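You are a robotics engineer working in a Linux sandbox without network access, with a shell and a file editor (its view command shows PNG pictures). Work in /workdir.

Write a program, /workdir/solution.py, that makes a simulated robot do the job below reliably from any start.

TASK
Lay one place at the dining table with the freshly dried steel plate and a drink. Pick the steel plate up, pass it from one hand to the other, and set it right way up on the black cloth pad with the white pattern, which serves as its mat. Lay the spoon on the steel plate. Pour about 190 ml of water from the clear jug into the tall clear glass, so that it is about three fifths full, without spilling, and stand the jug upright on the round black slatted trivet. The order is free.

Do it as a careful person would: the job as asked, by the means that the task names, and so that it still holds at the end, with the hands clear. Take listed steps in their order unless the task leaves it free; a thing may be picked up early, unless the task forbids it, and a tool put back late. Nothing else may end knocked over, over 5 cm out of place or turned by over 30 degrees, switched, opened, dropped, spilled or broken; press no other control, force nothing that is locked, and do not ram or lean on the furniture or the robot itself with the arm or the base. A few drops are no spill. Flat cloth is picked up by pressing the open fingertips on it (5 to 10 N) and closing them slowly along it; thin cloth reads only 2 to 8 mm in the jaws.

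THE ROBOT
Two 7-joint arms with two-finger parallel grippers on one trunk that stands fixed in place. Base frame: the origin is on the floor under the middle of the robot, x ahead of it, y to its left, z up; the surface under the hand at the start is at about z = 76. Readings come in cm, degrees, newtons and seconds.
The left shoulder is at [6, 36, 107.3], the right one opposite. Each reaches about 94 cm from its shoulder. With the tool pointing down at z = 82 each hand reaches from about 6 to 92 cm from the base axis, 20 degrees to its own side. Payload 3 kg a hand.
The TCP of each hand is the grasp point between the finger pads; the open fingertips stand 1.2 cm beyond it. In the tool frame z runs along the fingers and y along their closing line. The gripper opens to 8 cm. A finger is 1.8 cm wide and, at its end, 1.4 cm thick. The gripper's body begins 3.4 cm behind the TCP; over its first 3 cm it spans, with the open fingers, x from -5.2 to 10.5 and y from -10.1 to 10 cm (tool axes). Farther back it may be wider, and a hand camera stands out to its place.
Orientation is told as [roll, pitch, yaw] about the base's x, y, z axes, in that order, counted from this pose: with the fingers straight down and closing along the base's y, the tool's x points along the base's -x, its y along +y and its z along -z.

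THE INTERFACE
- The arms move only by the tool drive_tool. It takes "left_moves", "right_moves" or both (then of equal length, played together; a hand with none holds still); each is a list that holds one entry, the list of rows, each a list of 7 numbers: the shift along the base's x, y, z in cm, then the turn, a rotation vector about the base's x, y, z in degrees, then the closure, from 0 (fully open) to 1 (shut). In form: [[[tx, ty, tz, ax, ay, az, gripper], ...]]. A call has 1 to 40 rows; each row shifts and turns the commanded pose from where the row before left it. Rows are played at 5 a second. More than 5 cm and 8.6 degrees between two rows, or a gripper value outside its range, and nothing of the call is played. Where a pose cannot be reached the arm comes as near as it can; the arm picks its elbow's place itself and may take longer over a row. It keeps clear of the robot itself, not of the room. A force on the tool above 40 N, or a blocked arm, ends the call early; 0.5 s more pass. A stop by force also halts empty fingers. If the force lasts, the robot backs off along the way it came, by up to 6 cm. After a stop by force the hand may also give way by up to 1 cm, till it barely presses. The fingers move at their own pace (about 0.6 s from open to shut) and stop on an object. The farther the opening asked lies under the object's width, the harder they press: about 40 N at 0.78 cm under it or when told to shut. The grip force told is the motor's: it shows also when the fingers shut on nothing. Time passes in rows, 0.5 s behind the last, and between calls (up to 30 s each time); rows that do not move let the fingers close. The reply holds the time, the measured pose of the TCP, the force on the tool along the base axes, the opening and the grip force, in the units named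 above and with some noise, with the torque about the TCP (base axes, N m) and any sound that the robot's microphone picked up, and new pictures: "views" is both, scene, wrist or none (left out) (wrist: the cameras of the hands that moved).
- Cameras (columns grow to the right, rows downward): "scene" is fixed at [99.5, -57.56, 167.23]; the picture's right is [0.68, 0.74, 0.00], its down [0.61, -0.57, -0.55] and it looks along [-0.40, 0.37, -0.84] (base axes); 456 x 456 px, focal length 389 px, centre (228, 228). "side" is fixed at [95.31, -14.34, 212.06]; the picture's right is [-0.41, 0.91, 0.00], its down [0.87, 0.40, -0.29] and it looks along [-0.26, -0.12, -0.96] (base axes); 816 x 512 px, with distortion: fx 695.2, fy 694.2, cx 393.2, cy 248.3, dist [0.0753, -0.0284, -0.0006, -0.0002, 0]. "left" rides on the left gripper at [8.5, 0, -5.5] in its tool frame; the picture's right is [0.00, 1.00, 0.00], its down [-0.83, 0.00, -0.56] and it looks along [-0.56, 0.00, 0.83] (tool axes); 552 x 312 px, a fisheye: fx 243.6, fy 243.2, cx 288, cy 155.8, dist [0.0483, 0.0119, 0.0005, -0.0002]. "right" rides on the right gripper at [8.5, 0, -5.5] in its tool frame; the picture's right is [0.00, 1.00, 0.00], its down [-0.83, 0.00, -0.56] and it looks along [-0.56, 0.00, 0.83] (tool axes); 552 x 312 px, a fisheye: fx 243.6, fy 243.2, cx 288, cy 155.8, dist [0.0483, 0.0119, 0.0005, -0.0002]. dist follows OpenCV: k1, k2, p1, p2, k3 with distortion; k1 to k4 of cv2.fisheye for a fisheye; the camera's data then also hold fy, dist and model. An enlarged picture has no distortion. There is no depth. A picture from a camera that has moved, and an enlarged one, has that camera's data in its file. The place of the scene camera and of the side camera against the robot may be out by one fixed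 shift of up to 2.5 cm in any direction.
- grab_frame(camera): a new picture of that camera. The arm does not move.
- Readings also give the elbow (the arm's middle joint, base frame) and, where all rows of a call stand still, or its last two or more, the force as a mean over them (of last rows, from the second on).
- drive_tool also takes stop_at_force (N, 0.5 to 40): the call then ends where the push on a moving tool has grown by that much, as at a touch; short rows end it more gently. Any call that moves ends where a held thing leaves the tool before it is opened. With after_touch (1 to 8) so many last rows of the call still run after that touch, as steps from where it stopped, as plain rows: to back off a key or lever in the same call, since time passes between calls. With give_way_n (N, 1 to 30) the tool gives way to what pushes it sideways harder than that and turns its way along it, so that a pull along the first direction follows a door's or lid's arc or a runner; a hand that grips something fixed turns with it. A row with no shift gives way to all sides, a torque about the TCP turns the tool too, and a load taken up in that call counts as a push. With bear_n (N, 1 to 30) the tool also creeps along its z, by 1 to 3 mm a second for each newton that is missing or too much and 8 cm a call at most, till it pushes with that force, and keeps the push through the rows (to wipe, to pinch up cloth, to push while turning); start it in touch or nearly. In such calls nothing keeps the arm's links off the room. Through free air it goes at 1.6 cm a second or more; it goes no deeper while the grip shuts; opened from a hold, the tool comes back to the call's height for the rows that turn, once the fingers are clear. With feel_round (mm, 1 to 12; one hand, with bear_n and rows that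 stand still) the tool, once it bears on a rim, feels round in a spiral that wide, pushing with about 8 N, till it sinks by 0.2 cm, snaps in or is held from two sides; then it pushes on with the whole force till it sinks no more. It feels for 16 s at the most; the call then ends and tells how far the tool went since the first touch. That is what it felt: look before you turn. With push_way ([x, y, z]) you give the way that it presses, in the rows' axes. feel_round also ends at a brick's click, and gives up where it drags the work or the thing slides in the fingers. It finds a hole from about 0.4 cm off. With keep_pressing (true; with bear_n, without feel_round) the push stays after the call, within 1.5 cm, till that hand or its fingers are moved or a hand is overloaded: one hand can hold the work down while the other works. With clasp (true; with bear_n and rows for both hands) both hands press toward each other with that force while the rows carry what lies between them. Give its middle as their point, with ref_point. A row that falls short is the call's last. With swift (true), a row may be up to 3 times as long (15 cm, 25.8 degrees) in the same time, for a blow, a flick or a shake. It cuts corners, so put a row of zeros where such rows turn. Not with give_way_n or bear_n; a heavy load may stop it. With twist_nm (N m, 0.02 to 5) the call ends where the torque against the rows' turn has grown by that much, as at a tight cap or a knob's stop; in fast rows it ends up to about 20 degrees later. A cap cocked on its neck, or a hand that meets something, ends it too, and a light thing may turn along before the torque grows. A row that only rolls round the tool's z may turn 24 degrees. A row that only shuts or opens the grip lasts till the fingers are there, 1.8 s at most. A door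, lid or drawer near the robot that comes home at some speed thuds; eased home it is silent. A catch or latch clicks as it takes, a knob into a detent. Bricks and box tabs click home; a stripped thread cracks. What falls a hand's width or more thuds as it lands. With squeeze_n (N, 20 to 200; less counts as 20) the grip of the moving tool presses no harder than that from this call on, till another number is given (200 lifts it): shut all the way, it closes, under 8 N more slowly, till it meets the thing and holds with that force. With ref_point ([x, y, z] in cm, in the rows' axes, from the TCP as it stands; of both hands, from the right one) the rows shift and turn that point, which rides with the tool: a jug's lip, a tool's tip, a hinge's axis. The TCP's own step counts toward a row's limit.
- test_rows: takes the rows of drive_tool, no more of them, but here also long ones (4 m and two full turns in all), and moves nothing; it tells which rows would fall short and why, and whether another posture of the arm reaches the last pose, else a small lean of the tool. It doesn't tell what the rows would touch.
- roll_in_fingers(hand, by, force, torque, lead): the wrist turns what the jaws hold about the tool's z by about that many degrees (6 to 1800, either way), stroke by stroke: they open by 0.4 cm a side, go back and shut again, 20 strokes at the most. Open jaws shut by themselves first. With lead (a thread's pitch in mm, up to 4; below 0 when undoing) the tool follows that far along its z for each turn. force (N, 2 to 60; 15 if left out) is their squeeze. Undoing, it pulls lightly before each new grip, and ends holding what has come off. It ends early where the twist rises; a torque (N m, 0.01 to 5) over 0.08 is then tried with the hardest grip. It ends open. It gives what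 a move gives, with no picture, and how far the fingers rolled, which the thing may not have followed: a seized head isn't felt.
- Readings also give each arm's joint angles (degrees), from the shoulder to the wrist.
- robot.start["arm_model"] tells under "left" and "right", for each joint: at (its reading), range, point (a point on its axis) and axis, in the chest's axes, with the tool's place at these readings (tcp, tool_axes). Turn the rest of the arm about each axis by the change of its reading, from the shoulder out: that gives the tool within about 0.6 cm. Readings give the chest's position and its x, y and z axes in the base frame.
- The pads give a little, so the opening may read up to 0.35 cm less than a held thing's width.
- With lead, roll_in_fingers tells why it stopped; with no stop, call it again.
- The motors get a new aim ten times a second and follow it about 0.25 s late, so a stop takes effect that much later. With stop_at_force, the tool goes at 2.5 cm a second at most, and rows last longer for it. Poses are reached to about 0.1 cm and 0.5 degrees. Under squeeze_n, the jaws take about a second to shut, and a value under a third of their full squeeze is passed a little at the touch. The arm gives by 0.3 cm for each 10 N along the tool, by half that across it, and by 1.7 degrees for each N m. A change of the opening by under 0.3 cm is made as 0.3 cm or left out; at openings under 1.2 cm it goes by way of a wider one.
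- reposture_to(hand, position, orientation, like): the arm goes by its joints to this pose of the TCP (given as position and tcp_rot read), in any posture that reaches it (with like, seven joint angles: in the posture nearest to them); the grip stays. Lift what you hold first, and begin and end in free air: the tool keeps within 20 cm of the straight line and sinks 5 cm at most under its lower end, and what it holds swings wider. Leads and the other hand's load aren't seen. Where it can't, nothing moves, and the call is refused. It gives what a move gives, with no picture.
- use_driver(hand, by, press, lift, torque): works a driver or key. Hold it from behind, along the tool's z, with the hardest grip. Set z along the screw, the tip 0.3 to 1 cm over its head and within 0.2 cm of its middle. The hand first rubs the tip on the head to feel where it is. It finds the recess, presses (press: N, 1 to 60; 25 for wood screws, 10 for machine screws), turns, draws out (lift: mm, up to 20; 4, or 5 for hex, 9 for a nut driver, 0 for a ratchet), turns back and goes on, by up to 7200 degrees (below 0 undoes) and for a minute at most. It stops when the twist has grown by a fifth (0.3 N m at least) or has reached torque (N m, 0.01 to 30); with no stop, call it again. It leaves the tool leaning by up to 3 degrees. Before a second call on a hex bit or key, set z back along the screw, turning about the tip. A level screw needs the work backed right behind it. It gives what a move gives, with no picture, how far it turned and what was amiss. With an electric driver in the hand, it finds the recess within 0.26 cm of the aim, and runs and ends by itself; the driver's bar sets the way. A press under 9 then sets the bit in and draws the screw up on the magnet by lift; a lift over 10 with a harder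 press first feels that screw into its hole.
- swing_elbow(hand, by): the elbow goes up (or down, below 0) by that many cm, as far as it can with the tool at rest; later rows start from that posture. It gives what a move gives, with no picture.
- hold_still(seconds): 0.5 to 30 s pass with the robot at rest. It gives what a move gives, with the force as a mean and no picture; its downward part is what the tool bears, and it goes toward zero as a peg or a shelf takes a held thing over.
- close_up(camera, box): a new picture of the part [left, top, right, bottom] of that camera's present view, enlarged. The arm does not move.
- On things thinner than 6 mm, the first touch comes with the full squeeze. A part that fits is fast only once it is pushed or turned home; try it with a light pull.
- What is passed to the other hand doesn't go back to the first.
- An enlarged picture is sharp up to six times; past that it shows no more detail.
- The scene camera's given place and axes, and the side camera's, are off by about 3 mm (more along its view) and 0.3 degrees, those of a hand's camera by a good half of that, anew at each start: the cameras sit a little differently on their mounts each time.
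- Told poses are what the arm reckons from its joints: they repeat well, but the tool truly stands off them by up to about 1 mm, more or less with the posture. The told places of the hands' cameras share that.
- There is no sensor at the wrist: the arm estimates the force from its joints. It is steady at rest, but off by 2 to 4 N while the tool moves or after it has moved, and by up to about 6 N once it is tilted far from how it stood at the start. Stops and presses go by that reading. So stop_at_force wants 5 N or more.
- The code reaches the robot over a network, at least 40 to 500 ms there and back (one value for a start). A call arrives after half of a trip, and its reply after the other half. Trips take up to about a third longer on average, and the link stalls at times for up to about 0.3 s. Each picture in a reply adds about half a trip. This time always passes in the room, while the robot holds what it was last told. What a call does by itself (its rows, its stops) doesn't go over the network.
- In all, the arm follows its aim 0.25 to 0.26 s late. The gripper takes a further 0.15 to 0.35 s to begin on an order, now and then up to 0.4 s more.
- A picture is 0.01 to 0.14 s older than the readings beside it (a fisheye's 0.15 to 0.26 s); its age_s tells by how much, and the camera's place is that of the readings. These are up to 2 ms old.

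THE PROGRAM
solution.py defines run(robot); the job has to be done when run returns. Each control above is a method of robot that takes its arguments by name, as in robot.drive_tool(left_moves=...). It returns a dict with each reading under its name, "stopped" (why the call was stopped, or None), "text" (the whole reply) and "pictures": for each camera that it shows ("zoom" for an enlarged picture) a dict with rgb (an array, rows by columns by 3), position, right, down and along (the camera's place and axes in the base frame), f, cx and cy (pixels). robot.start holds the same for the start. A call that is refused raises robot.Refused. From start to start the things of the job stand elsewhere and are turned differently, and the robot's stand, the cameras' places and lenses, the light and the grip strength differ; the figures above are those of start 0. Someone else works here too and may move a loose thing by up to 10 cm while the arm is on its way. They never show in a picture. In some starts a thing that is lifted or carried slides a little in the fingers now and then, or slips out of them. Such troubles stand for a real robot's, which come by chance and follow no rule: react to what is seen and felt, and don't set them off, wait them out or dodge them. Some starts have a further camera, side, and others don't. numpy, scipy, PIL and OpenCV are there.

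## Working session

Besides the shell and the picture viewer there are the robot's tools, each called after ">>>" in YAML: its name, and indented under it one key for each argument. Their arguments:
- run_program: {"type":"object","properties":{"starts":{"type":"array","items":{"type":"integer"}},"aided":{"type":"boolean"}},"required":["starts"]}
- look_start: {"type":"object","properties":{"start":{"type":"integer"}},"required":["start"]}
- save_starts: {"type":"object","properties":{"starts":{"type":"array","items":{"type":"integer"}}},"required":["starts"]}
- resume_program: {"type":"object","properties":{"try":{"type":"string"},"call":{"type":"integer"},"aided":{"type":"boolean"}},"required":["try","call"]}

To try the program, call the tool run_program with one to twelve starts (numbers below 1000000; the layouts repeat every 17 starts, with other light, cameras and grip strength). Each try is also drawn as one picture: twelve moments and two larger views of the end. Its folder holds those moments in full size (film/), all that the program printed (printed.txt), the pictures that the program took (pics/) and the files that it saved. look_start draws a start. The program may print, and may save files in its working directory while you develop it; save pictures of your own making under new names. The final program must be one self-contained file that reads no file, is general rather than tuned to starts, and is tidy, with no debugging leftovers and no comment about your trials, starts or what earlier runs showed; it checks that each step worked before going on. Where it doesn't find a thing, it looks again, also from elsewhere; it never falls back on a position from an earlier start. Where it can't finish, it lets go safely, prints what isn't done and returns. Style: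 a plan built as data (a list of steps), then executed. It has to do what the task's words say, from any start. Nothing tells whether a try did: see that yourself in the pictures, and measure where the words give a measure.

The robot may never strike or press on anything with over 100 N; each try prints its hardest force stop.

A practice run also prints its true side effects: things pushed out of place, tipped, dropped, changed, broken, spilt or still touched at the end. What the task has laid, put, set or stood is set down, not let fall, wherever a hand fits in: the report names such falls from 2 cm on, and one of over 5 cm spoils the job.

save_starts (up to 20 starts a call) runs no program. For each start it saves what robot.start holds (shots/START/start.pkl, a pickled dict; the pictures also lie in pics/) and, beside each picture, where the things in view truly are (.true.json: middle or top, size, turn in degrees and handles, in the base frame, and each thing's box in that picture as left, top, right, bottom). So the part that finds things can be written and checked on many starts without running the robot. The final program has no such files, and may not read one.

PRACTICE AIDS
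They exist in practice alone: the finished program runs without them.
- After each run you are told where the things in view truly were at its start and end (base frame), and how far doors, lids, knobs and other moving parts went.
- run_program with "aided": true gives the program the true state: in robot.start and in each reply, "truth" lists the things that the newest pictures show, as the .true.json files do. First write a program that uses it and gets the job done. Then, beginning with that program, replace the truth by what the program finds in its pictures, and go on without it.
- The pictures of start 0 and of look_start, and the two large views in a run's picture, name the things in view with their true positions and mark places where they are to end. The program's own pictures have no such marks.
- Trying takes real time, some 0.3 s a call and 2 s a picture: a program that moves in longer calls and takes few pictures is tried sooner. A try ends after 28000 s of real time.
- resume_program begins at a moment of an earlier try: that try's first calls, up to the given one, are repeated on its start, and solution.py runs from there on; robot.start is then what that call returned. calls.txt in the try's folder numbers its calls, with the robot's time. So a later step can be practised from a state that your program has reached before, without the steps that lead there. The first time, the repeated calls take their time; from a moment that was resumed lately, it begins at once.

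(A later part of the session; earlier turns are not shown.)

>>> run_program:
  starts: [100,101,102,103,104,105,106,107,108,109,110,111]
  aided: true

```text
start 100: the program ran to its end; ended at 520 s after 335 calls; force stops 0; side effects: none; picture: runs/032_start100/film.png
truly, at the start (base frame, cm): steel plate middle [46.0, -48.0, 77.4], turned -90.0 degrees; pot holder middle [43.5, -22.9, 76.9]; spoon middle [65.0, -7.0, 76.8], turned -90.0 degrees; water jug middle [73.0, -57.4, 86.5], turned -90.0 degrees; tall glass middle [58.3, -29.0, 82.3], turned 153.0 degrees; trivet middle [74.0, -21.0, 76.9], turned -90.0 degrees
truly, at the end (base frame, cm): steel plate middle [43.5, -22.3, 79.2], turned -72.0 degrees; pot holder middle [43.5, -22.9, 76.9]; spoon middle [41.4, -21.9, 79.8], turned 0.0 degrees; water jug middle [72.0, -22.3, 88.3], turned -150.0 degrees; tall glass middle [58.3, -29.0, 82.3], turned 154.0 degrees; trivet middle [74.0, -21.0, 76.9], turned -90.0 degrees
pick_plate: the fingers missed the wall of the plate
The place is laid, with 189 ml in the glass.

start 101: the program ran to its end; ended at 518 s after 331 calls; force stops 0; side effects: none; picture: runs/032_start101/film.png
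truly, at the start (base frame, cm): steel plate middle [54.4, -41.0, 77.4], turned 8.0 degrees; pot holder middle [48.5, -12.9, 76.9]; spoon middle [70.0, 3.0, 76.8], turned -90.0 degrees; water jug middle [78.0, -47.4, 86.5], turned -90.0 degrees; tall glass middle [93.8, -20.7, 82.3], turned -113.0 degrees; trivet middle [79.0, -11.0, 76.9], turned -90.0 degrees
truly, at the end (base frame, cm): steel plate middle [48.8, -12.8, 79.2], turned -31.0 degrees; pot holder middle [48.5, -12.9, 76.9]; spoon middle [47.1, -12.8, 79.8], turned 1.0 degrees; water jug middle [77.5, -12.2, 88.3], turned -144.0 degrees; tall glass middle [93.8, -20.7, 82.3], turned -113.0 degrees; trivet middle [79.0, -11.0, 76.9], turned -90.0 degrees
pick_spoon: the right hand was stopped: stopped in row 3 (right hand): the held thing left the tool; the commanded pose is now the measured one
The place is laid, with 189 ml in the glass.

start 102: the program ran to its end; ended at 520 s after 316 calls; force stops 0; side effects: none; picture: runs/032_start102/film.png
truly, at the start (base frame, cm): steel plate middle [53.5, -45.0, 77.4], turned -175.0 degrees; pot holder middle [48.5, -17.9, 76.9]; spoon middle [70.0, -2.0, 76.8], turned -90.0 degrees; water jug middle [78.0, -52.4, 86.5], turned -90.0 degrees; tall glass middle [80.4, -32.2, 82.3], turned -107.0 degrees; trivet middle [88.6, -17.2, 76.9], turned -178.0 degrees
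truly, at the end (base frame, cm): steel plate middle [48.6, -17.6, 79.2], turned 147.0 degrees; pot holder middle [48.5, -17.9, 76.9]; spoon middle [46.5, -16.9, 79.8], turned 0.0 degrees; water jug middle [87.0, -18.7, 88.3], turned -134.0 degrees; tall glass middle [80.4, -32.2, 82.3], turned -107.0 degrees; trivet middle [88.6, -17.2, 76.9], turned -178.0 degrees
The place is laid, with 190 ml in the glass.

start 103: the program ran to its end; ended at 558 s after 323 calls; force stops 0; side effects: none; picture: runs/032_start103/film.png
truly, at the start (base frame, cm): steel plate middle [51.0, -33.0, 77.4], turned -90.0 degrees; pot holder middle [48.5, -7.9, 76.9]; spoon middle [70.0, 8.0, 76.8], turned -90.0 degrees; water jug middle [78.0, -42.4, 86.5], turned -90.0 degrees; tall glass middle [67.9, -23.4, 82.3], turned 15.0 degrees; trivet middle [92.0, -8.2, 76.9], turned 151.0 degrees
truly, at the end (base frame, cm): steel plate middle [49.2, -7.7, 79.2], turned -123.0 degrees; pot holder middle [48.6, -7.9, 76.9]; spoon middle [49.6, -9.3, 79.8], turned 106.0 degrees; water jug middle [90.6, -9.0, 88.3], turned -134.0 degrees; tall glass middle [67.9, -23.4, 82.3], turned 15.0 degrees; trivet middle [92.0, -8.2, 76.9], turned 151.0 degrees
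The place is laid, with 189 ml in the glass.

start 104: the program ran to its end; ended at 521 s after 335 calls; force stops 0; side effects: none; picture: runs/032_start104/film.png
truly, at the start (base frame, cm): steel plate middle [51.0, -38.0, 77.4], turned -90.0 degrees; pot holder middle [48.5, -12.9, 76.9]; spoon middle [70.0, 3.0, 76.8], turned -90.0 degrees; water jug middle [74.8, -34.4, 86.5], turned 55.0 degrees; tall glass middle [94.3, -14.4, 82.3], turned 74.0 degrees; trivet middle [79.0, -11.0, 76.9], turned -90.0 degrees
truly, at the end (base frame, cm): steel plate middle [48.9, -12.8, 79.2], turned -101.0 degrees; pot holder middle [48.5, -12.9, 76.9]; spoon middle [46.8, -12.8, 79.8], turned -1.0 degrees; water jug middle [77.1, -12.4, 88.3], turned -144.0 degrees; tall glass middle [94.3, -14.4, 82.3], turned 74.0 degrees; trivet middle [79.0, -11.0, 76.9], turned -90.0 degrees
pick_plate: the right hand was stopped: stopped in row 19 (right hand): the force on the tool changed by as much as was asked; the commanded pose now lies on the row's line, as far along as the tool got
The place is laid, with 182 ml in the glass.

start 105: the program ran to its end; ended at 568 s after 311 calls; force stops 0; side effects: none; picture: runs/032_start105/film.png
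truly, at the start (base frame, cm): steel plate middle [44.3, -41.0, 77.4], turned 177.0 degrees; pot holder middle [38.5, -12.9, 76.9]; spoon middle [60.0, 3.0, 76.8], turned -90.0 degrees; water jug middle [68.0, -47.4, 86.5], turned -90.0 degrees; tall glass middle [53.4, -16.8, 82.3], turned -66.0 degrees; trivet middle [69.0, -11.0, 76.9], turned -90.0 degrees
truly, at the end (base frame, cm): steel plate middle [38.1, -12.6, 79.2], turned 144.0 degrees; pot holder middle [38.6, -12.9, 76.9]; spoon middle [36.7, -13.6, 79.8], turned 30.0 degrees; water jug middle [67.1, -12.6, 88.3], turned -144.0 degrees; tall glass middle [53.4, -16.8, 82.3], turned -66.0 degrees; trivet middle [69.0, -11.0, 76.9], turned -90.0 degrees
The place is laid, with 182 ml in the glass.

start 106: the program ran to its end; ended at 520 s after 321 calls; force stops 0; side effects: none; picture: runs/032_start106/film.png
truly, at the start (base frame, cm): steel plate middle [41.0, -33.0, 77.4], turned -90.0 degrees; pot holder middle [38.5, -7.9, 76.9]; spoon middle [60.0, 8.0, 76.8], turned -90.0 degrees; water jug middle [67.9, -31.3, 86.5], turned 127.0 degrees; tall glass middle [52.4, -9.3, 82.3], turned -95.0 degrees; trivet middle [75.2, -8.4, 76.9], turned -170.0 degrees; lid middle [74.9, 7.4, 77.1], turned -44.0 degrees
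truly, at the end (base frame, cm): steel plate middle [36.2, -6.9, 79.1], turned -125.0 degrees; pot holder middle [38.5, -7.9, 76.9]; spoon middle [34.7, -8.2, 79.8], turned 45.0 degrees; water jug middle [73.1, -8.8, 88.3], turned -169.0 degrees; tall glass middle [52.4, -9.3, 82.3], turned -95.0 degrees; trivet middle [75.2, -8.4, 76.9], turned -170.0 degrees
pick_plate: the right hand was stopped: stopped in row 19 (right hand): the force on the tool changed by as much as was asked; the commanded pose now lies on the row's line, as far along as the tool got
The place is laid, with 183 ml in the glass.

start 107: the program ran to its end; ended at 487 s after 313 calls; force stops 0; side effects: none; picture: runs/032_start107/film.png
truly, at the start (base frame, cm): steel plate middle [50.1, -45.4, 77.4], turned -172.0 degrees; pot holder middle [43.5, -17.9, 76.9]; spoon middle [65.0, -2.0, 76.8], turned -90.0 degrees; water jug middle [73.0, -52.4, 86.5], turned -90.0 degrees; tall glass middle [72.4, -19.8, 82.3], turned 105.0 degrees; trivet middle [91.0, -19.3, 76.9], turned 67.0 degrees
truly, at the end (base frame, cm): steel plate middle [44.2, -17.4, 79.2], turned 150.0 degrees; pot holder middle [43.5, -17.9, 76.9]; spoon middle [42.0, -17.5, 79.8], turned 0.0 degrees; water jug middle [88.8, -19.3, 88.3], turned 180.0 degrees; tall glass middle [72.4, -19.8, 82.3], turned 105.0 degrees; trivet middle [91.0, -19.3, 76.9], turned 67.0 degrees
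The place is laid, with 187 ml in the glass.

start 108: the program ran to its end; ended at 537 s after 293 calls; force stops 0; side effects: none; picture: runs/032_start108/film.png
truly, at the start (base frame, cm): steel plate middle [41.0, -48.0, 77.4], turned -90.0 degrees; pot holder middle [38.5, -22.9, 76.9]; spoon middle [60.0, -7.0, 76.8], turned -90.0 degrees; water jug middle [66.6, -42.9, 86.5], turned -170.0 degrees; tall glass middle [66.6, -29.4, 82.3], turned 137.0 degrees; trivet middle [89.7, -25.5, 76.9], turned 165.0 degrees
truly, at the end (base frame, cm): steel plate middle [39.1, -22.7, 79.2], turned -79.0 degrees; pot holder middle [38.5, -22.8, 76.9]; spoon middle [36.9, -22.4, 79.8], turned 14.0 degrees; water jug middle [87.6, -25.3, 88.3], turned 180.0 degrees; tall glass middle [66.6, -29.4, 82.3], turned 137.0 degrees; trivet middle [89.7, -25.5, 76.9], turned 165.0 degrees
The place is laid, with 189 ml in the glass.

start 109: the program ran to its end; ended at 602 s after 366 calls; force stops 0; side effects: water jug tipped; spilled 253 ml or g; water jug was dropped, not set down; something was spilt; picture: runs/032_start109/film.png
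truly, at the start (base frame, cm): steel plate middle [48.2, -43.8, 77.4], turned 87.0 degrees; pot holder middle [43.5, -17.9, 76.9]; spoon middle [65.0, -2.0, 76.8], turned -90.0 degrees; water jug middle [73.0, -52.4, 86.5], turned -90.0 degrees; tall glass middle [89.6, -24.5, 82.3], turned 56.0 degrees; trivet middle [74.0, -16.0, 76.9], turned -90.0 degrees
truly, at the end (base frame, cm): steel plate middle [43.9, -17.8, 79.2], turned 56.0 degrees; pot holder middle [43.5, -17.9, 76.9]; spoon middle [41.8, -17.3, 79.8], turned 0.0 degrees; water jug middle [68.3, -47.2, 80.7], turned -15.0 degrees; tall glass middle [89.6, -24.5, 82.3], turned 56.0 degrees; trivet middle [74.0, -16.0, 76.9], turned -90.0 degrees
stand_jug: the jug was not found
The place is laid, with 188 ml in the glass.

start 110: the program ran to its end; ended at 481 s after 314 calls; force stops 0; side effects: none; picture: runs/032_start110/film.png
truly, at the start (base frame, cm): steel plate middle [42.0, -39.4, 77.4], turned 102.0 degrees; pot holder middle [38.5, -17.9, 76.9]; spoon middle [60.0, -2.0, 76.8], turned -90.0 degrees; water jug middle [68.3, -42.1, 86.5], turned -91.0 degrees; tall glass middle [64.5, -26.0, 82.3], turned -26.0 degrees; trivet middle [82.9, -18.4, 76.9], turned 32.0 degrees; bag of snacks middle [79.6, 10.4, 79.2]; lid middle [74.9, -2.6, 77.1], turned -44.0 degrees
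truly, at the end (base frame, cm): steel plate middle [38.6, -17.9, 79.2], turned 49.0 degrees; pot holder middle [38.6, -17.9, 76.9]; spoon middle [36.5, -18.1, 79.8], turned 14.0 degrees; water jug middle [80.9, -19.2, 88.3], turned -164.0 degrees; tall glass middle [64.5, -26.0, 82.3], turned -26.0 degrees; trivet middle [82.9, -18.4, 76.9], turned 32.0 degrees
The place is laid, with 189 ml in the glass.

start 111: the program ran to its end; ended at 549 s after 335 calls; force stops 0; side effects: none; picture: runs/032_start111/film.png
truly, at the start (base frame, cm): steel plate middle [53.7, -43.5, 77.4], turned -167.0 degrees; pot holder middle [48.5, -17.9, 76.9]; spoon middle [70.0, -2.0, 76.8], turned -90.0 degrees; water jug middle [78.0, -52.4, 86.5], turned -90.0 degrees; tall glass middle [86.4, -31.1, 82.3], turned -60.0 degrees; trivet middle [79.0, -16.0, 76.9], turned -90.0 degrees
truly, at the end (base frame, cm): steel plate middle [48.3, -18.0, 79.2], turned 160.0 degrees; pot holder middle [48.6, -17.9, 76.9]; spoon middle [46.0, -17.5, 79.8], turned 1.0 degrees; water jug middle [76.8, -17.2, 88.3], turned -144.0 degrees; tall glass middle [86.4, -31.1, 82.3], turned -60.0 degrees; trivet middle [79.0, -16.0, 76.9], turned -90.0 degrees
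pick_spoon: the right hand was stopped: stopped in row 4 (right hand): the held thing left the tool; the commanded pose is now the measured one
The place is laid, with 189 ml in the glass.
```

```bash
cd /workdir; ls runs/032_start109; cat runs/032_start109/log.txt | tail -80; cat runs/032_start109/printed.txt | tail -40
```

```text
calls.txt
film
film.png
keep
log.txt
pics
printed.txt
solution.py
[74] == set_plate t 119.2 cpu 15
[78]  measure pad 0.43 [ 43.9 -17.8  76. ] yaw 1 err [0.4 0.1] yaw 0.0 true z 76.9 tilt 0
[82]   refine [0.48, 0.29] shift [ 1.  -0.2 -3.3] turn [  0.8 -19.6   0. ]
[82]   refine [0.48, 0.29] shift [ 0.3 -0.2 -1.8] turn [ 0.8 -9.6  0. ]
[82]   refine [0.48, 0.29] shift [-0.  -0.2 -0.2] turn [0.8 0.2 0. ]
[82]   refine [0.48, 0.29] shift [-0.2 -0.5  1.3] turn [ 0.4  9.4 -0. ]
[82]   refine [0.48, 0.29] shift [-0.  -0.5  3. ] turn [ 0.3 19.3 -0. ]
[82]   refine [0.12, 0.12] shift [-0.3 -0.9  2.3] turn [-0.1 10.1 -0. ]
[82]  in hand plate True w 0.21 err [ 0.   0.  -0.1] tilt 7.9/8 yaw 90/100.0
[86]   grip left 1 w 0.21 F 16.7 [-4.  -0.   2.3] z 85.4
[87]   held plate left err(tool) [-0.   5.2  1.6] w 1.19 tilt 34/4 yaw 45/55.0
[88]   grip left 0.4 w 4.79 F 0.1 [-1.9  1.6  1.9] z 81.4
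[91]   grip left 0 w 7.98 F 0.1 [-2.6 -0.5  0.6] z 108.1
[97]  measure plate 0.55 [ 43.7 -17.7  77.8] yaw 0 err [-0.1  0.1] yaw 0.0 true z 79.2 tilt 0
[97] == pick_spoon t 162.5 cpu 20
[101]  measure spoon 0.44 [64.8 -2.2 76. ] yaw -90 err [-0.2 -0.2] yaw 0.2 true z 76.8 tilt 0
[102]   grip right 0.7 w 2.45 F 0.1 [2.1 0.2 1.3] z 111.8
[105]  way the spoon right (1, 0) merit 11.4 of 15 [ 19.  25.  13.  87.  -6.  69. -56.]
[108]  measure spoon 0.44 [64.9 -2.2 76. ] yaw -90 err [-0.1 -0.2] yaw 0.3 true z 76.8 tilt 0
[111]   grip right 1 w 0.73 F 26.8 [-0.2  0.7  0.6] z 77.2
[112]   held spoon right err(tool) [0.2 0.1 0. ] w 0.73 tilt 0/1 yaw -90/-90.0
[113] == lay_spoon t 190.7 cpu 23
[117]  measure plate 0.58 [ 44.  -17.3  77.8] yaw 0 err [0.2 0.5] yaw 0.0 true z 79.2 tilt 0
[122]   text drive_tool ["stopped in row 13 (right hand): the force on the tool changed by as much as was asked; the commanded pose now lies on the row's line, as far along as the tool got"]
[123]   grip right 0.65 w 2.83 F 0.0 [-0.6 -0.4  0.9] z 80.3
[126]   grip right 0 w 7.94 F 0.1 [-0.3 -0.1  0.5] z 108.0
[128]   refine [0.34] shift [-0.3 -0.2  0. ] turn [-0.  -0.   0.3]
[128] == pick_jug t 218.6 cpu 24
[132]  measure glass 0.62 [ 89.5 -24.4  76. ] yaw 0 err [-0.1  0.1] yaw 0.0 true z 82.3 tilt 0
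[136]  measure trivet 0.69 [ 73.9 -16.   76. ] yaw 0 err [-0.1  0. ] yaw 0.0 true z 76.9 tilt 0
[140]  measure jug 0.61 [ 72.9 -50.1  76. ] yaw -92 err [-0.1  0.1] yaw -2.0 true z 86.5 tilt 0
[145]  way turn the jug right -45 merit 10.1 of 5 [ -17.   28.   -1.   75.    0.   78. -106.]
[146]   grip right 0.35 w 5.14 F 0.0 [ 0.1 -0.9 -1.4] z 110.5
[148]   refine [0.45] shift [ 0.3 -0.   0. ] turn [0.  0.  1.1]
[150]   grip right 1 w 2.17 F 27.0 [-1.3  0.5  0.4] z 94.5
[152]   grip right 0.35 w 5.18 F 0.0 [ 1.6  0.8 -1. ] z 94.5
[155]   grip right 0 w 7.98 F 0.1 [ 1.6  0.6 -1.6] z 108.0
[159]  measure jug 0.57 [ 72.5 -50.   76. ] yaw -135 err [-0.   0.2] yaw 0.2 true z 86.5 tilt 0
[164]  way the jug's handle right ((), 1, 24) merit 89.3 of 1 [  14.  -10.  -23.  141. -142.   51.   59.]
[165]   grip right 0.75 w 1.99 F 0.2 [-2.3  1.4 -3.8] z 112.9
[167]   refine [0.52] shift [0.1 0.  0. ] turn [ 0.   0.  -0.8]
[171]   refine [0.31] shift [-0.5  0.   0. ] turn [0. 0. 0.]
[173]   grip right 0 w 6.4 F 0.0 [-1.   1.7 -9.8] z 88.7
[174]   held jug right err(tool) [-0.2  0.4 -0.4] w 6.65 tilt 5/3 yaw -132/-133.0
[175] == pour t 321.7 cpu 34
[179]  measure glass 0.43 [ 89.7 -24.2  76. ] yaw 0 err [0.1 0.3] yaw 0.0 true z 82.3 tilt 0
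[189]  way watch the glass left (320, 60, 50, -60) merit 23.1 of 44 [-12.  16.  42. 113.  56.  24. -12.]
[191]   refine [0.33] shift [-0.2 -0.1  0. ] turn [0. 0. 0.]
[194]   refine [0.45] shift [-0.2  0.3  0.4] turn [ 0.2  1.6 -0.5]
[194]  in hand jug True w 6.65 err [-0.1  0.2 -0.1] tilt 42.5/43 yaw -130/-131.0
[196]   refine [0.34] shift [-0.2 -0.1  0. ] turn [0. 0. 0.]
[242]  water None tilt 70.9/71
[246]  water None tilt 73.2/73
[250]  water 50 tilt 75.5/76
[254]  water 117 tilt 77.5/78
[258]  water 161 tilt 79.1/79
[262]  water 188 tilt 79.8/80
[265]  water 188 tilt 44.0/44
[268] == stand_jug t 454.1 cpu 36
[272]  measure trivet 0.66 [ 74.1 -15.9  76. ] yaw 0 err [0.1 0.1] yaw 0.0 true z 76.9 tilt 0
[283]  measure trivet 0.62 [ 74.3 -16.   76. ] yaw 0 err [0.3 0. ] yaw 0.0 true z 76.9 tilt 0
[285]  lower 215 merit 11.5
[294]   grip right 0.75 w 2.24 F 5.8 [ -0.9  -0.2 -10.6] z 90.1
[295] !! MOVED jug [72.3, -17.3, 90.3] -> [69.7, -14.3, 88.3] -146.0 0 [39.99, 30.01, 120.02] [65.7, -16.44, 90.17]
[297]   grip right 0 w 1.82 F 0.1 [ -0.6   0.6 -14.1] z 107.7
[298] !! MOVED jug [68.9, -15.3, 102.3] -> [38.1, -51.8, 117.6] -178.0 88 [40.05, 29.91, 119.97] [33.88, -54.04, 119.54]
[300] !! MOVED jug [38.3, -51.7, 118.2] -> [68.3, -47.2, 80.7] -15.0 94 [40.02, 29.94, 119.98] [72.07, -16.47, 118.98]
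[300]   text reposture_to ['heard: thud']
[303]  measure jug 0.00 [ 69.4 -17.4  77.8] yaw -121 err [ 1.1 29.8] yaw -106.0 true z 80.7 tilt 94
[323]  measure jug 0.06 [ 60.5 -28.9  76. ] yaw -176 err [-7.8 18.3] yaw -161.2 true z 80.7 tilt 94
[327]  measure jug 0.31 [ 55.5 -26.1  76. ] yaw -136 err [-12.8  21.1] yaw -120.7 true z 80.7 tilt 94
[331]  measure jug 0.00 [ 54.6 -47.3  76. ] yaw -143 err [-13.7  -0.1] yaw -127.7 true z 80.7 tilt 94
[351]  measure jug 0.26 [ 57.7 -11.4  76. ] yaw 149 err [-10.6  35.8] yaw 163.8 true z 80.7 tilt 94
[355]  measure jug 0.00 [ 99.2 -64.8  76. ] yaw -11 err [ 30.9 -17.6] yaw 4.3 true z 80.7 tilt 94
[359]  measure jug 0.00 [ 62.5 -52.3  76. ] yaw -55 err [-5.8 -5.1] yaw -39.6 true z 80.7 tilt 94
[359] TROUBLE the jug was not found
[360] == inspect t 595.3 cpu 50
[364]  measure plate 0.49 [ 44.  -17.6  77.8] yaw 0 err [0.1 0.2] yaw 0.0 true z 79.2 tilt 0
[366]   refine [0.36] shift [-0.2  0.1 -0. ] turn [ 0.  -0.   0.2]
[366] end t 601.2 {'name': 'tall glass', 'centre': [89.6, -24.5, 82.3], 'size': [6.8, 6.6, 12.5], 'yaw': 56.0, 'tilt': 0, 'foot_top_z': [76.0, 88.5]}
stand_jug: the jug was not found
The place is laid, with 188 ml in the glass.
```

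```bash
cd /workdir; wc -l src/*.py; cat src/a_base.py src/b_arm.py
```

```text
  171 src/a_base.py
  299 src/b_arm.py
  247 src/c_see.py
  353 src/d_job.py
  559 src/e_steps.py
 1629 total
"""Lay one place at the table: the plate on its mat, the spoon on the plate,
water in the glass and the jug on the trivet.

Lengths are in cm, angles in degrees, poses are 4 x 4 matrices in the base frame.
The job is the list PLAN at the end of the file; run() executes it.
"""
import warnings
from collections import Counter, namedtuple
from itertools import product

import cv2
import numpy as np
from scipy import ndimage
from scipy.spatial.distance import cdist
from scipy.spatial.transform import Rotation

TABLE = 76.0
X, Y, Z = np.eye(3)


class Trouble(Exception):
    """A step did not work out; the plan decides where to go on."""


# ------------------------------------------------------------------ geometry

def vec(*values):
    return np.array(values, float)


def unit(v):
    return np.asarray(v, float) / np.linalg.norm(v, axis=-1, keepdims=True)


def sin(angle):
    return np.sin(np.radians(angle))


def cos(angle):
    return np.cos(np.radians(angle))


def heading(angle):
    """Level unit vector(s) at this angle from the base's x."""
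    return np.stack([cos(angle), sin(angle), np.zeros(np.shape(angle))], -1)


def bearing(v):
    return np.degrees(np.arctan2(v[1], v[0]))


def wrap(angle):
    return (angle + 180.0) % 360.0 - 180.0


def gap(a, b):
    """Level distance between two points."""
    return float(np.hypot(a[0] - b[0], a[1] - b[1]))


def turn(rotvec):
    return Rotation.from_rotvec(rotvec, degrees=True).as_matrix()


def turn_between(start, end):
    return Rotation.from_matrix(end[..., :3, :3] @ np.swapaxes(start[..., :3, :3], -1, -2)).as_rotvec(degrees=True)


def pose(position=(0, 0, 0), axes=np.eye(3)):
    shape = np.broadcast_shapes(np.shape(position)[:-1], np.shape(axes)[:-2])
    result = np.tile(np.eye(4), shape + (1, 1))
    result[..., :3, :3], result[..., :3, 3] = axes, position
    return result


def aimed(position, z, x):
    """Pose whose z is given and whose x is as near to the given one as can be."""
    z = unit(z)
    x = unit(x - np.dot(x, z) * z)
    return pose(position, np.c_[x, np.cross(z, x), z])


def standing(position, yaw=0.0):
    return pose(position, turn(Z * yaw))


def shifted(start, shift):
    return pose(start[:3, 3] + shift, start[:3, :3])


def backed(start, distance):
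    return shifted(start, -distance * start[:3, 2])


def at_height(start, z):
    return shifted(start, Z * (z - start[2, 3]))


def turned_about(point, rotvec):
    return pose(point) @ pose(axes=turn(rotvec)) @ pose(-np.asarray(point))


def carry(frame, points):
    """Points of a frame (or of many frames) in the base frame."""
    return points @ np.swapaxes(frame[..., :3, :3], -1, -2) + frame[..., None, :3, 3]


def inverse(frame):
    return np.linalg.inv(frame)


def between(start, end, share):
    position = start[..., :3, 3] + share * (end[..., :3, 3] - start[..., :3, 3])
    return pose(position, turn(share * turn_between(start, end)) @ start[..., :3, :3])


def steps_between(start, end, length, angle):
    shift = np.linalg.norm(end[..., :3, 3] - start[..., :3, 3], axis=-1).max()
    swing = np.linalg.norm(turn_between(start, end), axis=-1).max()
    return int(max(1, np.ceil(shift / length - 1e-6), np.ceil(swing / angle - 1e-6)))


def circle(radius, height, count=72):
    return heading(np.arange(count) * 360.0 / count) * radius + Z * height


# ------------------------------------------------------------------- cameras

class View:
    """A picture with the camera that took it."""

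    def __init__(self, data):
        self.rgb = data['rgb']
        self.frame = pose(data['position'], np.c_[data['right'], data['down'], data['along']])
        self.focal = vec(data['f'], data.get('fy') or data['f'])
        self.centre = vec(data['cx'], data['cy'])
        self.fisheye = data.get('model') == 'fisheye'
        self.dist = np.r_[data['dist'] if data.get('model') else [], np.zeros(5)]
        self.size = vec(*self.rgb.shape[1::-1])

    def project(self, points, frame=None):
        frame = self.frame if frame is None else frame
        local = (np.asarray(points) - frame[:3, 3]) @ frame[:3, :3]
        side, depth, k = local[..., :2], local[..., 2:], self.dist
        if self.fisheye:
            radius = np.linalg.norm(side, axis=-1, keepdims=True) + 1e-9
            angle = np.arctan2(radius, depth)
            flat = side / radius * angle * np.polyval([k[3], k[2], k[1], k[0], 1], np.minimum(angle, 1.6) ** 2)
        else:
            flat = side / np.maximum(depth, 1e-3)
            if k.any():
                flat = flat * np.polyval([k[4], k[1], k[0], 1], np.minimum((flat ** 2).sum(-1, keepdims=True), 1.5))
        return flat * self.focal + self.centre

    def shows(self, pixels, border=2):
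        return ((pixels > border) & (pixels < self.size - border)).all(-1)

    def scale_at(self, point):
        """Pixels to a centimetre at this point."""
        return self.focal[0] / np.linalg.norm(point - self.frame[:3, 3])


def sample(image, pixels):
    """Values of an image at pixel places of any shape."""
    flat = np.clip(pixels.reshape(-1, 2) - 0.5, -9, 9999).astype(np.float32)
    count = len(flat)
    flat = np.vstack([flat, np.zeros((-count % 1024, 2), np.float32)]).reshape(-1, 1024, 2)
    values = cv2.remap(image, flat, None, cv2.INTER_LINEAR, borderMode=cv2.BORDER_CONSTANT)
    return values.reshape((-1,) + image.shape[2:])[:count].reshape(pixels.shape[:-1] + image.shape[2:])


# ---------------------------------------------------------------------- arms

FINGERS_DOWN = np.diag([-1.0, 1.0, -1.0])
SIGHT = vec(-sin(24), 0, cos(24))      # middle of the hand camera's free view, tool axes
HIGH = 113.0                           # the TCP travels at this height or above
# Turned in farther than this, a shoulder's bulge swings out; on the left a chair stands there.
SHOULDER_TURN = {'left': 32.0, 'right': 110.0}
LOWEST_ELBOW = {'left': 112.0, 'right': 102.0}

# The hand and the wrist as balls (x, y, z, radius) in the tool frame.
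HAND = np.array([(x, y, z, 1.3) for x in (-1, 1) for y in (-9, -4.5, 0, 4.5, 9) for z in (-4.6, -9.5)]
                + [(0, y, z, 1.3) for y in (-4.8, 4.8) for z in (0, -2.3)]
                + [(-4.0, 0, -6.5, 2.3), (5.0, 0, -8.0, 2.2), (9.1, 0, -6.8, 2.8), (0, -6.4, -12.8, 3.0), (0, 6.4, -12.8, 3.0),
                   (0, 0, -13.5, 4.7), (0, 0, -18.0, 4.9), (0, 0, -22.0, 5.2), (0, 0, -25.0, 5.0)])
# The forearm as balls about the wrist's centre: y along the wrist's hinge, z along the forearm. It has a bracket on one side.
FOREARM = np.array([(0, -0.5, 0, 5.6), (0, 4.0, 0, 5.6), (0, 8.2, 0, 5.5), (0, 9.0, -5.0, 4.4), (0, 8.5, -9.5, 4.1), (0, 7.5, -14.0, 4.2),
                    (0, 4.5, -18.5, 5.5), (0, 0.5, -21.5, 6.2), (0, 0, -27.0, 6.2), (0, 0, -33.0, 7.0)])
NOTHING = np.zeros((0, 4))


class Arm:
    """One arm: its kinematics, and its moves with the commanded pose kept in step."""

    def __init__(self, link, side):
        self.link, self.side = link, side
        start = link.reply
        model = start['arm_model'][side]
        chest = pose(start['chest position'], np.array(start['chest axes'], float).T)
        self.zero = np.radians(model['at'])
        self.low, self.high = np.radians(model['range']).T
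        self.low[0], self.high[0] = np.radians([-110.0, SHOULDER_TURN[side]])
        self.points = carry(chest, np.array(model['point'], float))
        self.axes = unit(model['axis']) @ chest[:3, :3].T
        self.skews = np.array([np.cross(np.eye(3), axis) for axis in self.axes])
        self.tool = chest @ pose(model['tcp'], Rotation.from_matrix(np.array(model['tool_axes']).T).as_matrix())
        self.shoulder = self.points[0]
        self.camera = View(start['pictures'][side])
        self.mount = inverse(self.measured) @ self.camera.frame
        self.aim = self.measured
        self.closure = float(np.clip(1 - self.width / 8.0, 0, 1))

    # readings

    @property
    def measured(self):
        reply = self.link.reply
        axes = Rotation.from_euler('xyz', reply[self.side + '_tcp_rot'], degrees=True).as_matrix() @ FINGERS_DOWN
        return pose(reply[self.side + '_position'], axes)

    @property
    def joints(self):
        return np.radians(self.link.reply[self.side + '_joint angles'])

    @property
    def width(self):
        return self.link.reply[self.side + '_gripper_width']

    @property
    def force(self):
        reply = self.link.reply
        return np.array(reply.get(self.side + '_mean force') or reply[self.side + '_contact_force'], float)

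    # kinematics, for many postures at once

    def forward(self, joints):
        count = len(joints)
        axes, shift = np.tile(np.eye(3), (count, 1, 1)), np.zeros((count, 3))
        points, lines = np.empty((count, 7, 3)), np.empty((count, 7, 3))
        for j, skew in enumerate(self.skews):
            points[:, j], lines[:, j] = axes @ self.points[j] + shift, axes @ self.axes[j]
            angle = (joints[:, j] - self.zero[j])[:, None, None]
            axes = axes @ (np.eye(3) + np.sin(angle) * skew + (1 - np.cos(angle)) * (skew @ skew))
            shift = points[:, j] - axes @ self.points[j]
        return pose(shift, axes) @ self.tool, points, lines

    def forearm(self, points, lines):
        """Balls from the wrist to the elbow; the left arm is the right one's mirror image."""
        along, hinge = (1 if self.side == 'right' else -1) * lines[:, 4:6].transpose(1, 0, 2)
        frames = pose(points[:, 4], np.stack([np.cross(hinge, along), hinge, along], -1))
        return np.concatenate([placed(frames, FOREARM), np.c_[points[:, 3], np.full(len(points), 9.0)][:, None]], 1)

    def solve(self, joints, goals, rounds, centring=0.0):
        """Damped least squares; gives the joints, the miss in cm and the forearm's balls."""
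        for done in range(rounds + 1):
            tool, points, lines = self.forward(joints)
            error = np.c_[(goals[..., :3, 3] - tool[:, :3, 3]) / 30, np.radians(turn_between(tool, goals))]
            miss = np.linalg.norm(error, axis=1)
            if done == rounds:
                return joints, miss * 30, self.forearm(points, lines)
            transposed = np.concatenate([np.cross(lines, tool[:, None, :3, 3] - points) / 30, lines], 2)
            jacobian = transposed.transpose(0, 2, 1)
            undo = transposed @ np.linalg.inv(jacobian @ transposed + 1e-3 * np.eye(6))
            step = (undo @ (error * np.minimum(1, 0.5 / (miss + 1e-9))[:, None])[..., None])[..., 0]
            if centring and done < rounds - 3:
                pull = -centring * ((2 * joints - self.low - self.high) / (self.high - self.low)) ** 3
                step += pull - (undo @ jacobian @ pull[..., None])[..., 0]
            joints = joints + np.clip(step, -0.4, 0.4)
            if centring:
                joints = np.clip(joints, self.low, self.high)

    def slack(self, joints):
        """Degrees to the nearest joint stop; a stretched elbow counts as one."""
        to_stop = np.degrees(np.minimum(joints - self.low, self.high - joints).min(-1))
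        return np.minimum(to_stop, np.degrees(joints[..., 3]) - 30)

    def postures(self, goals, start, alike):
        """A few different postures for each goal, all of them alike to the start or not: (goal numbers, joints)."""
        if alike:
            seeds = start + np.radians([(swivel, 0, -swivel, 0, 0, 0, 0) for swivel in (0, -25, 25, -50, 50)])
        else:
            seeds = np.vstack([start, np.radians([(q1, 25, -q1 / 2, 100, q5, q6, q7) for q1 in (-50, 20) for q7 in (-130, 40)
                                                  for q5, q6 in ((0, 70), (-100, 40), (100, 40))])])
        joints, miss, balls = self.solve(np.tile(seeds, (len(goals), 1)), np.repeat(goals, len(seeds), 0), 35, 0.1 if alike else 0.3)
        good = (miss < 0.2) & (balls[:, -1, 2] > LOWEST_ELBOW[self.side]) & (np.abs(joints[:, 2]) < 2.1)
        merit = np.minimum(self.slack(joints), 35) - 2 * np.abs(joints - start).sum(1)
        keep, apart = (5, 0.15) if alike else (4 if len(goals) < 100 else 2, 0.5)
        chosen = []
        for first in range(0, len(joints), len(seeds)):
            kept = []
            for i in sorted(range(first, first + len(seeds)), key=lambda n: -merit[n]):
                if good[i] and len(kept) < keep and all(np.abs(joints[i] - joints[k]).max() > apart for k in kept):
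                    kept.append(i)
            chosen += kept
        chosen = np.array(chosen, int)
        return chosen // len(seeds), joints[chosen]

    def track(self, joints, routes):
        """Follow routes (route, key, 4, 4) from the given postures as the robot would, without moving.

        Gives the joints at each key, the poses and the forearm on the way, and the least slack.
        """
        joints, miss, balls = self.solve(joints, routes[:, 0], 2)
        at_keys, poses, links = [joints], [routes[:, 0]], [balls]
        slack = np.maximum(self.slack(joints), 5)
        for key in range(1, routes.shape[1]):
            count = steps_between(routes[:, key - 1], routes[:, key], 3.0, 8.0)
            for n in range(count):
                poses.append(between(routes[:, key - 1], routes[:, key], (n + 1) / count))
                joints, miss, balls = self.solve(joints, poses[-1], 3)
                slack = np.minimum(slack + (99 if len(poses) == 2 else 0), self.slack(joints) - 20 * np.maximum(miss - 0.2, 0))
                links.append(balls)
            at_keys.append(joints)
        return np.stack(at_keys, 1), np.stack(poses, 1), np.stack(links, 1), slack

    def swing(self, joints):
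        """The poses and the forearm on the way to each of these postures, going by the joints."""
        way = self.joints + np.linspace(0.1, 1, 10)[:, None] * (joints - self.joints)[:, None]
        poses, points, lines = self.forward(way.reshape(-1, 7))
        return poses.reshape(len(joints), -1, 4, 4), self.forearm(points, lines).reshape(len(joints), 10, -1, 4)

    def guide(self, start, joints, count):
        """Ways to each of these postures on which the tool goes straight, in `count` short swings.

        Gives the joints, the poses and the forearm after each swing, and the least slack.
        """
        shares = np.linspace(0, 1, count + 1)[1:]
        ends = self.forward(np.vstack([start, joints]))[0]
        poses = np.stack([between(ends[:1], ends[1:], share) for share in shares], 1)
        way = start + shares[:, None] * (joints - start)[:, None]
        way, miss, balls = self.solve(way.reshape(-1, 7), poses.reshape(-1, 4, 4), 12, 0.1)
        slack = (self.slack(way) - 20 * np.maximum(miss - 0.2, 0)).reshape(-1, count).min(1)
        way = way.reshape(-1, count, 7)
        jump = np.abs(np.diff(way, axis=1, prepend=np.tile(start, (len(way), 1, 1)))).max((1, 2))
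        return way, poses, balls.reshape(len(way), count, -1, 4), np.where(jump < 4.5 / count, slack, -1)

    def body(self, joints, load=NOTHING):
        """The hand, its load and the forearm in each of these postures, as balls in the base frame."""
        tools, points, lines = self.forward(joints)
        return np.concatenate([placed(tools, np.vstack([HAND, load])), self.forearm(points, lines)], 1)

    def balls(self):
        return self.body(self.joints[None])[0]

    # moves

    def play(self, poses, **options):
        """Drive through the poses, a row each. Gives the reason where it was cut short."""
        for first in range(0, len(poses), 40):
            rows = self.rows(poses[first:first + 40])
            reply = self.link.call('drive_tool', **{self.side + '_moves': [rows]}, **options)
            self.aim = poses[first:first + 40][-1]
            reason = reply['stopped'] or next((sign for sign in ('out of reach', 'leant on') if sign in reply['text']), None)
            if reason:
                self.aim = self.measured
                return reason
        return None

    def rows(self, poses):
        return [[*map(float, end[:3, 3] - start[:3, 3]), *map(float, turn_between(start, end)), self.closure]
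                for start, end in zip([self.aim] + list(poses), poses)]

    def move(self, *keys, speed=3.0, spin=6.0, eased=False, **options):
        """Go through the keys in straight lines, by at most `speed` cm and `spin` degrees a row."""
        poses = []
        for start, end in zip((self.aim,) + keys, keys):
            count = steps_between(start, end, speed, spin)
            shares = np.linspace(0, 1, count + 1)[1:]
            if eased:
                shares = 0.5 - 0.5 * np.cos(np.linspace(0, np.pi, int(count * 1.6) + 3)[1:])
            poses += [between(start, end, share) for share in shares]
        return self.play(poses, **options)

    def go(self, *keys, **options):
        """A move that has to arrive."""
        reason = self.move(*keys, **options)
        if reason:
            raise Trouble(f'the {self.side} hand was stopped: {reason.strip()}')

    def reaches(self, *keys):
        text = self.link.robot.test_rows(**{self.side + '_moves': [self.rows(keys)]})['text']
        return 'fall short' not in text

    def grip(self, closure, squeeze=200):
        self.closure = float(closure)
        self.play([self.aim] * 4, squeeze_n=squeeze)
        return self.width

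    def swing_to(self, goal, joints, exact=True):
        """Go by the joints; False where the robot refuses."""
        with warnings.catch_warnings():
            warnings.simplefilter('ignore')
            angles = Rotation.from_matrix(goal[:3, :3] @ FINGERS_DOWN).as_euler('xyz', degrees=True)
        try:
            self.link.call('reposture_to', hand=self.side, position=goal[:3, 3].tolist(),
                           orientation=angles.tolist(), like=np.degrees(joints).tolist())
        except self.link.robot.Refused:
            return False
        self.aim = self.measured
        return not self.link.reply['stopped'] and not (exact and self.move(goal))

    def guide_to(self, goal, joints):
        """Go straight to a pose and arrive in this posture."""
        count = max(steps_between(self.aim, goal, 5.0, 10.0), int(np.abs(joints - self.joints).max() / 0.25) + 1)
        way, poses, _, _ = self.guide(self.joints, joints[None], count)
        for stop, posture in zip(poses[0], way[0]):
            if not self.swing_to(stop, posture, exact=False):
                raise Trouble(f'the {self.side} hand did not get through')
        self.go(goal)

    def looking(self, target, azimuth, slant, distance, roll=0.0):
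        """Tool pose from which the camera looks at the target along that way."""
        sight = heading(azimuth) * sin(slant) - Z * cos(slant)
        back = turn(sight * roll) @ (-heading(azimuth) * cos(slant) - Z * sin(slant))
        return aimed(target - distance * sight, sight, back) @ inverse(aimed(self.mount[:3, 3], SIGHT, X))


def placed(frames, balls):
    centres = carry(frames, balls[:, :3])
    return np.concatenate([centres, np.broadcast_to(balls[:, 3:], centres.shape[:-1] + (1,))], -1)


def room_to_posts(balls, posts):
    """Least distance of each route's balls from upright cylinders (x, y, radius, top)."""
    room = np.full(len(balls), 99.0)
    for x, y, radius, top in posts:
        out = np.hypot(balls[..., 0] - x, balls[..., 1] - y) - radius
        over = balls[..., 2] - top
        distance = np.hypot(np.maximum(out, 0), np.maximum(over, 0)) + np.minimum(np.maximum(out, over), 0)
        room = np.minimum(room, (distance - balls[..., 3]).reshape(len(balls), -1).min(1))
    return room


def room_to_heaps(balls, heaps):
    """The same for a grid of distances, with 1 cm cells, over the map of the table."""
    cells = balls[..., :3].reshape(-1, 3) - (MAP_X.min(), MAP_Y.min(), TABLE)
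    distance = ndimage.map_coordinates(heaps, cells.T, order=1, cval=99.0)
    return (distance.reshape(len(balls), -1) - balls[..., 3].reshape(len(balls), -1)).min(1)


def room_to_balls(balls, others):
    if not len(others):
        return np.full(len(balls), 99.0)
    flat = balls.reshape(-1, 4)
    room = np.full(len(flat), 99.0)
    for radius in np.unique(others[:, 3]):
        room = np.minimum(room, cdist(others[others[:, 3] == radius, :3], flat[:, :3]).min(0) - radius)
    return (room - flat[:, 3]).reshape(len(balls), -1).min(1)


class Link:
    """The connection to the robot; keeps the newest readings."""

    def __init__(self, robot):
        self.robot, self.reply = robot, robot.start

    def call(self, tool, **arguments):
        self.reply = getattr(self.robot, tool)(**arguments)
        return self.reply

    def wait(self, seconds=0.5):
        self.call('hold_still', seconds=seconds)

    def picture(self, camera):
        return View(self.robot.grab_frame(camera=camera)['pictures'][camera])

    def close_up(self, camera, box):
        return View(self.robot.close_up(camera=camera, box=[int(edge) for edge in box])['pictures']['zoom'])
```

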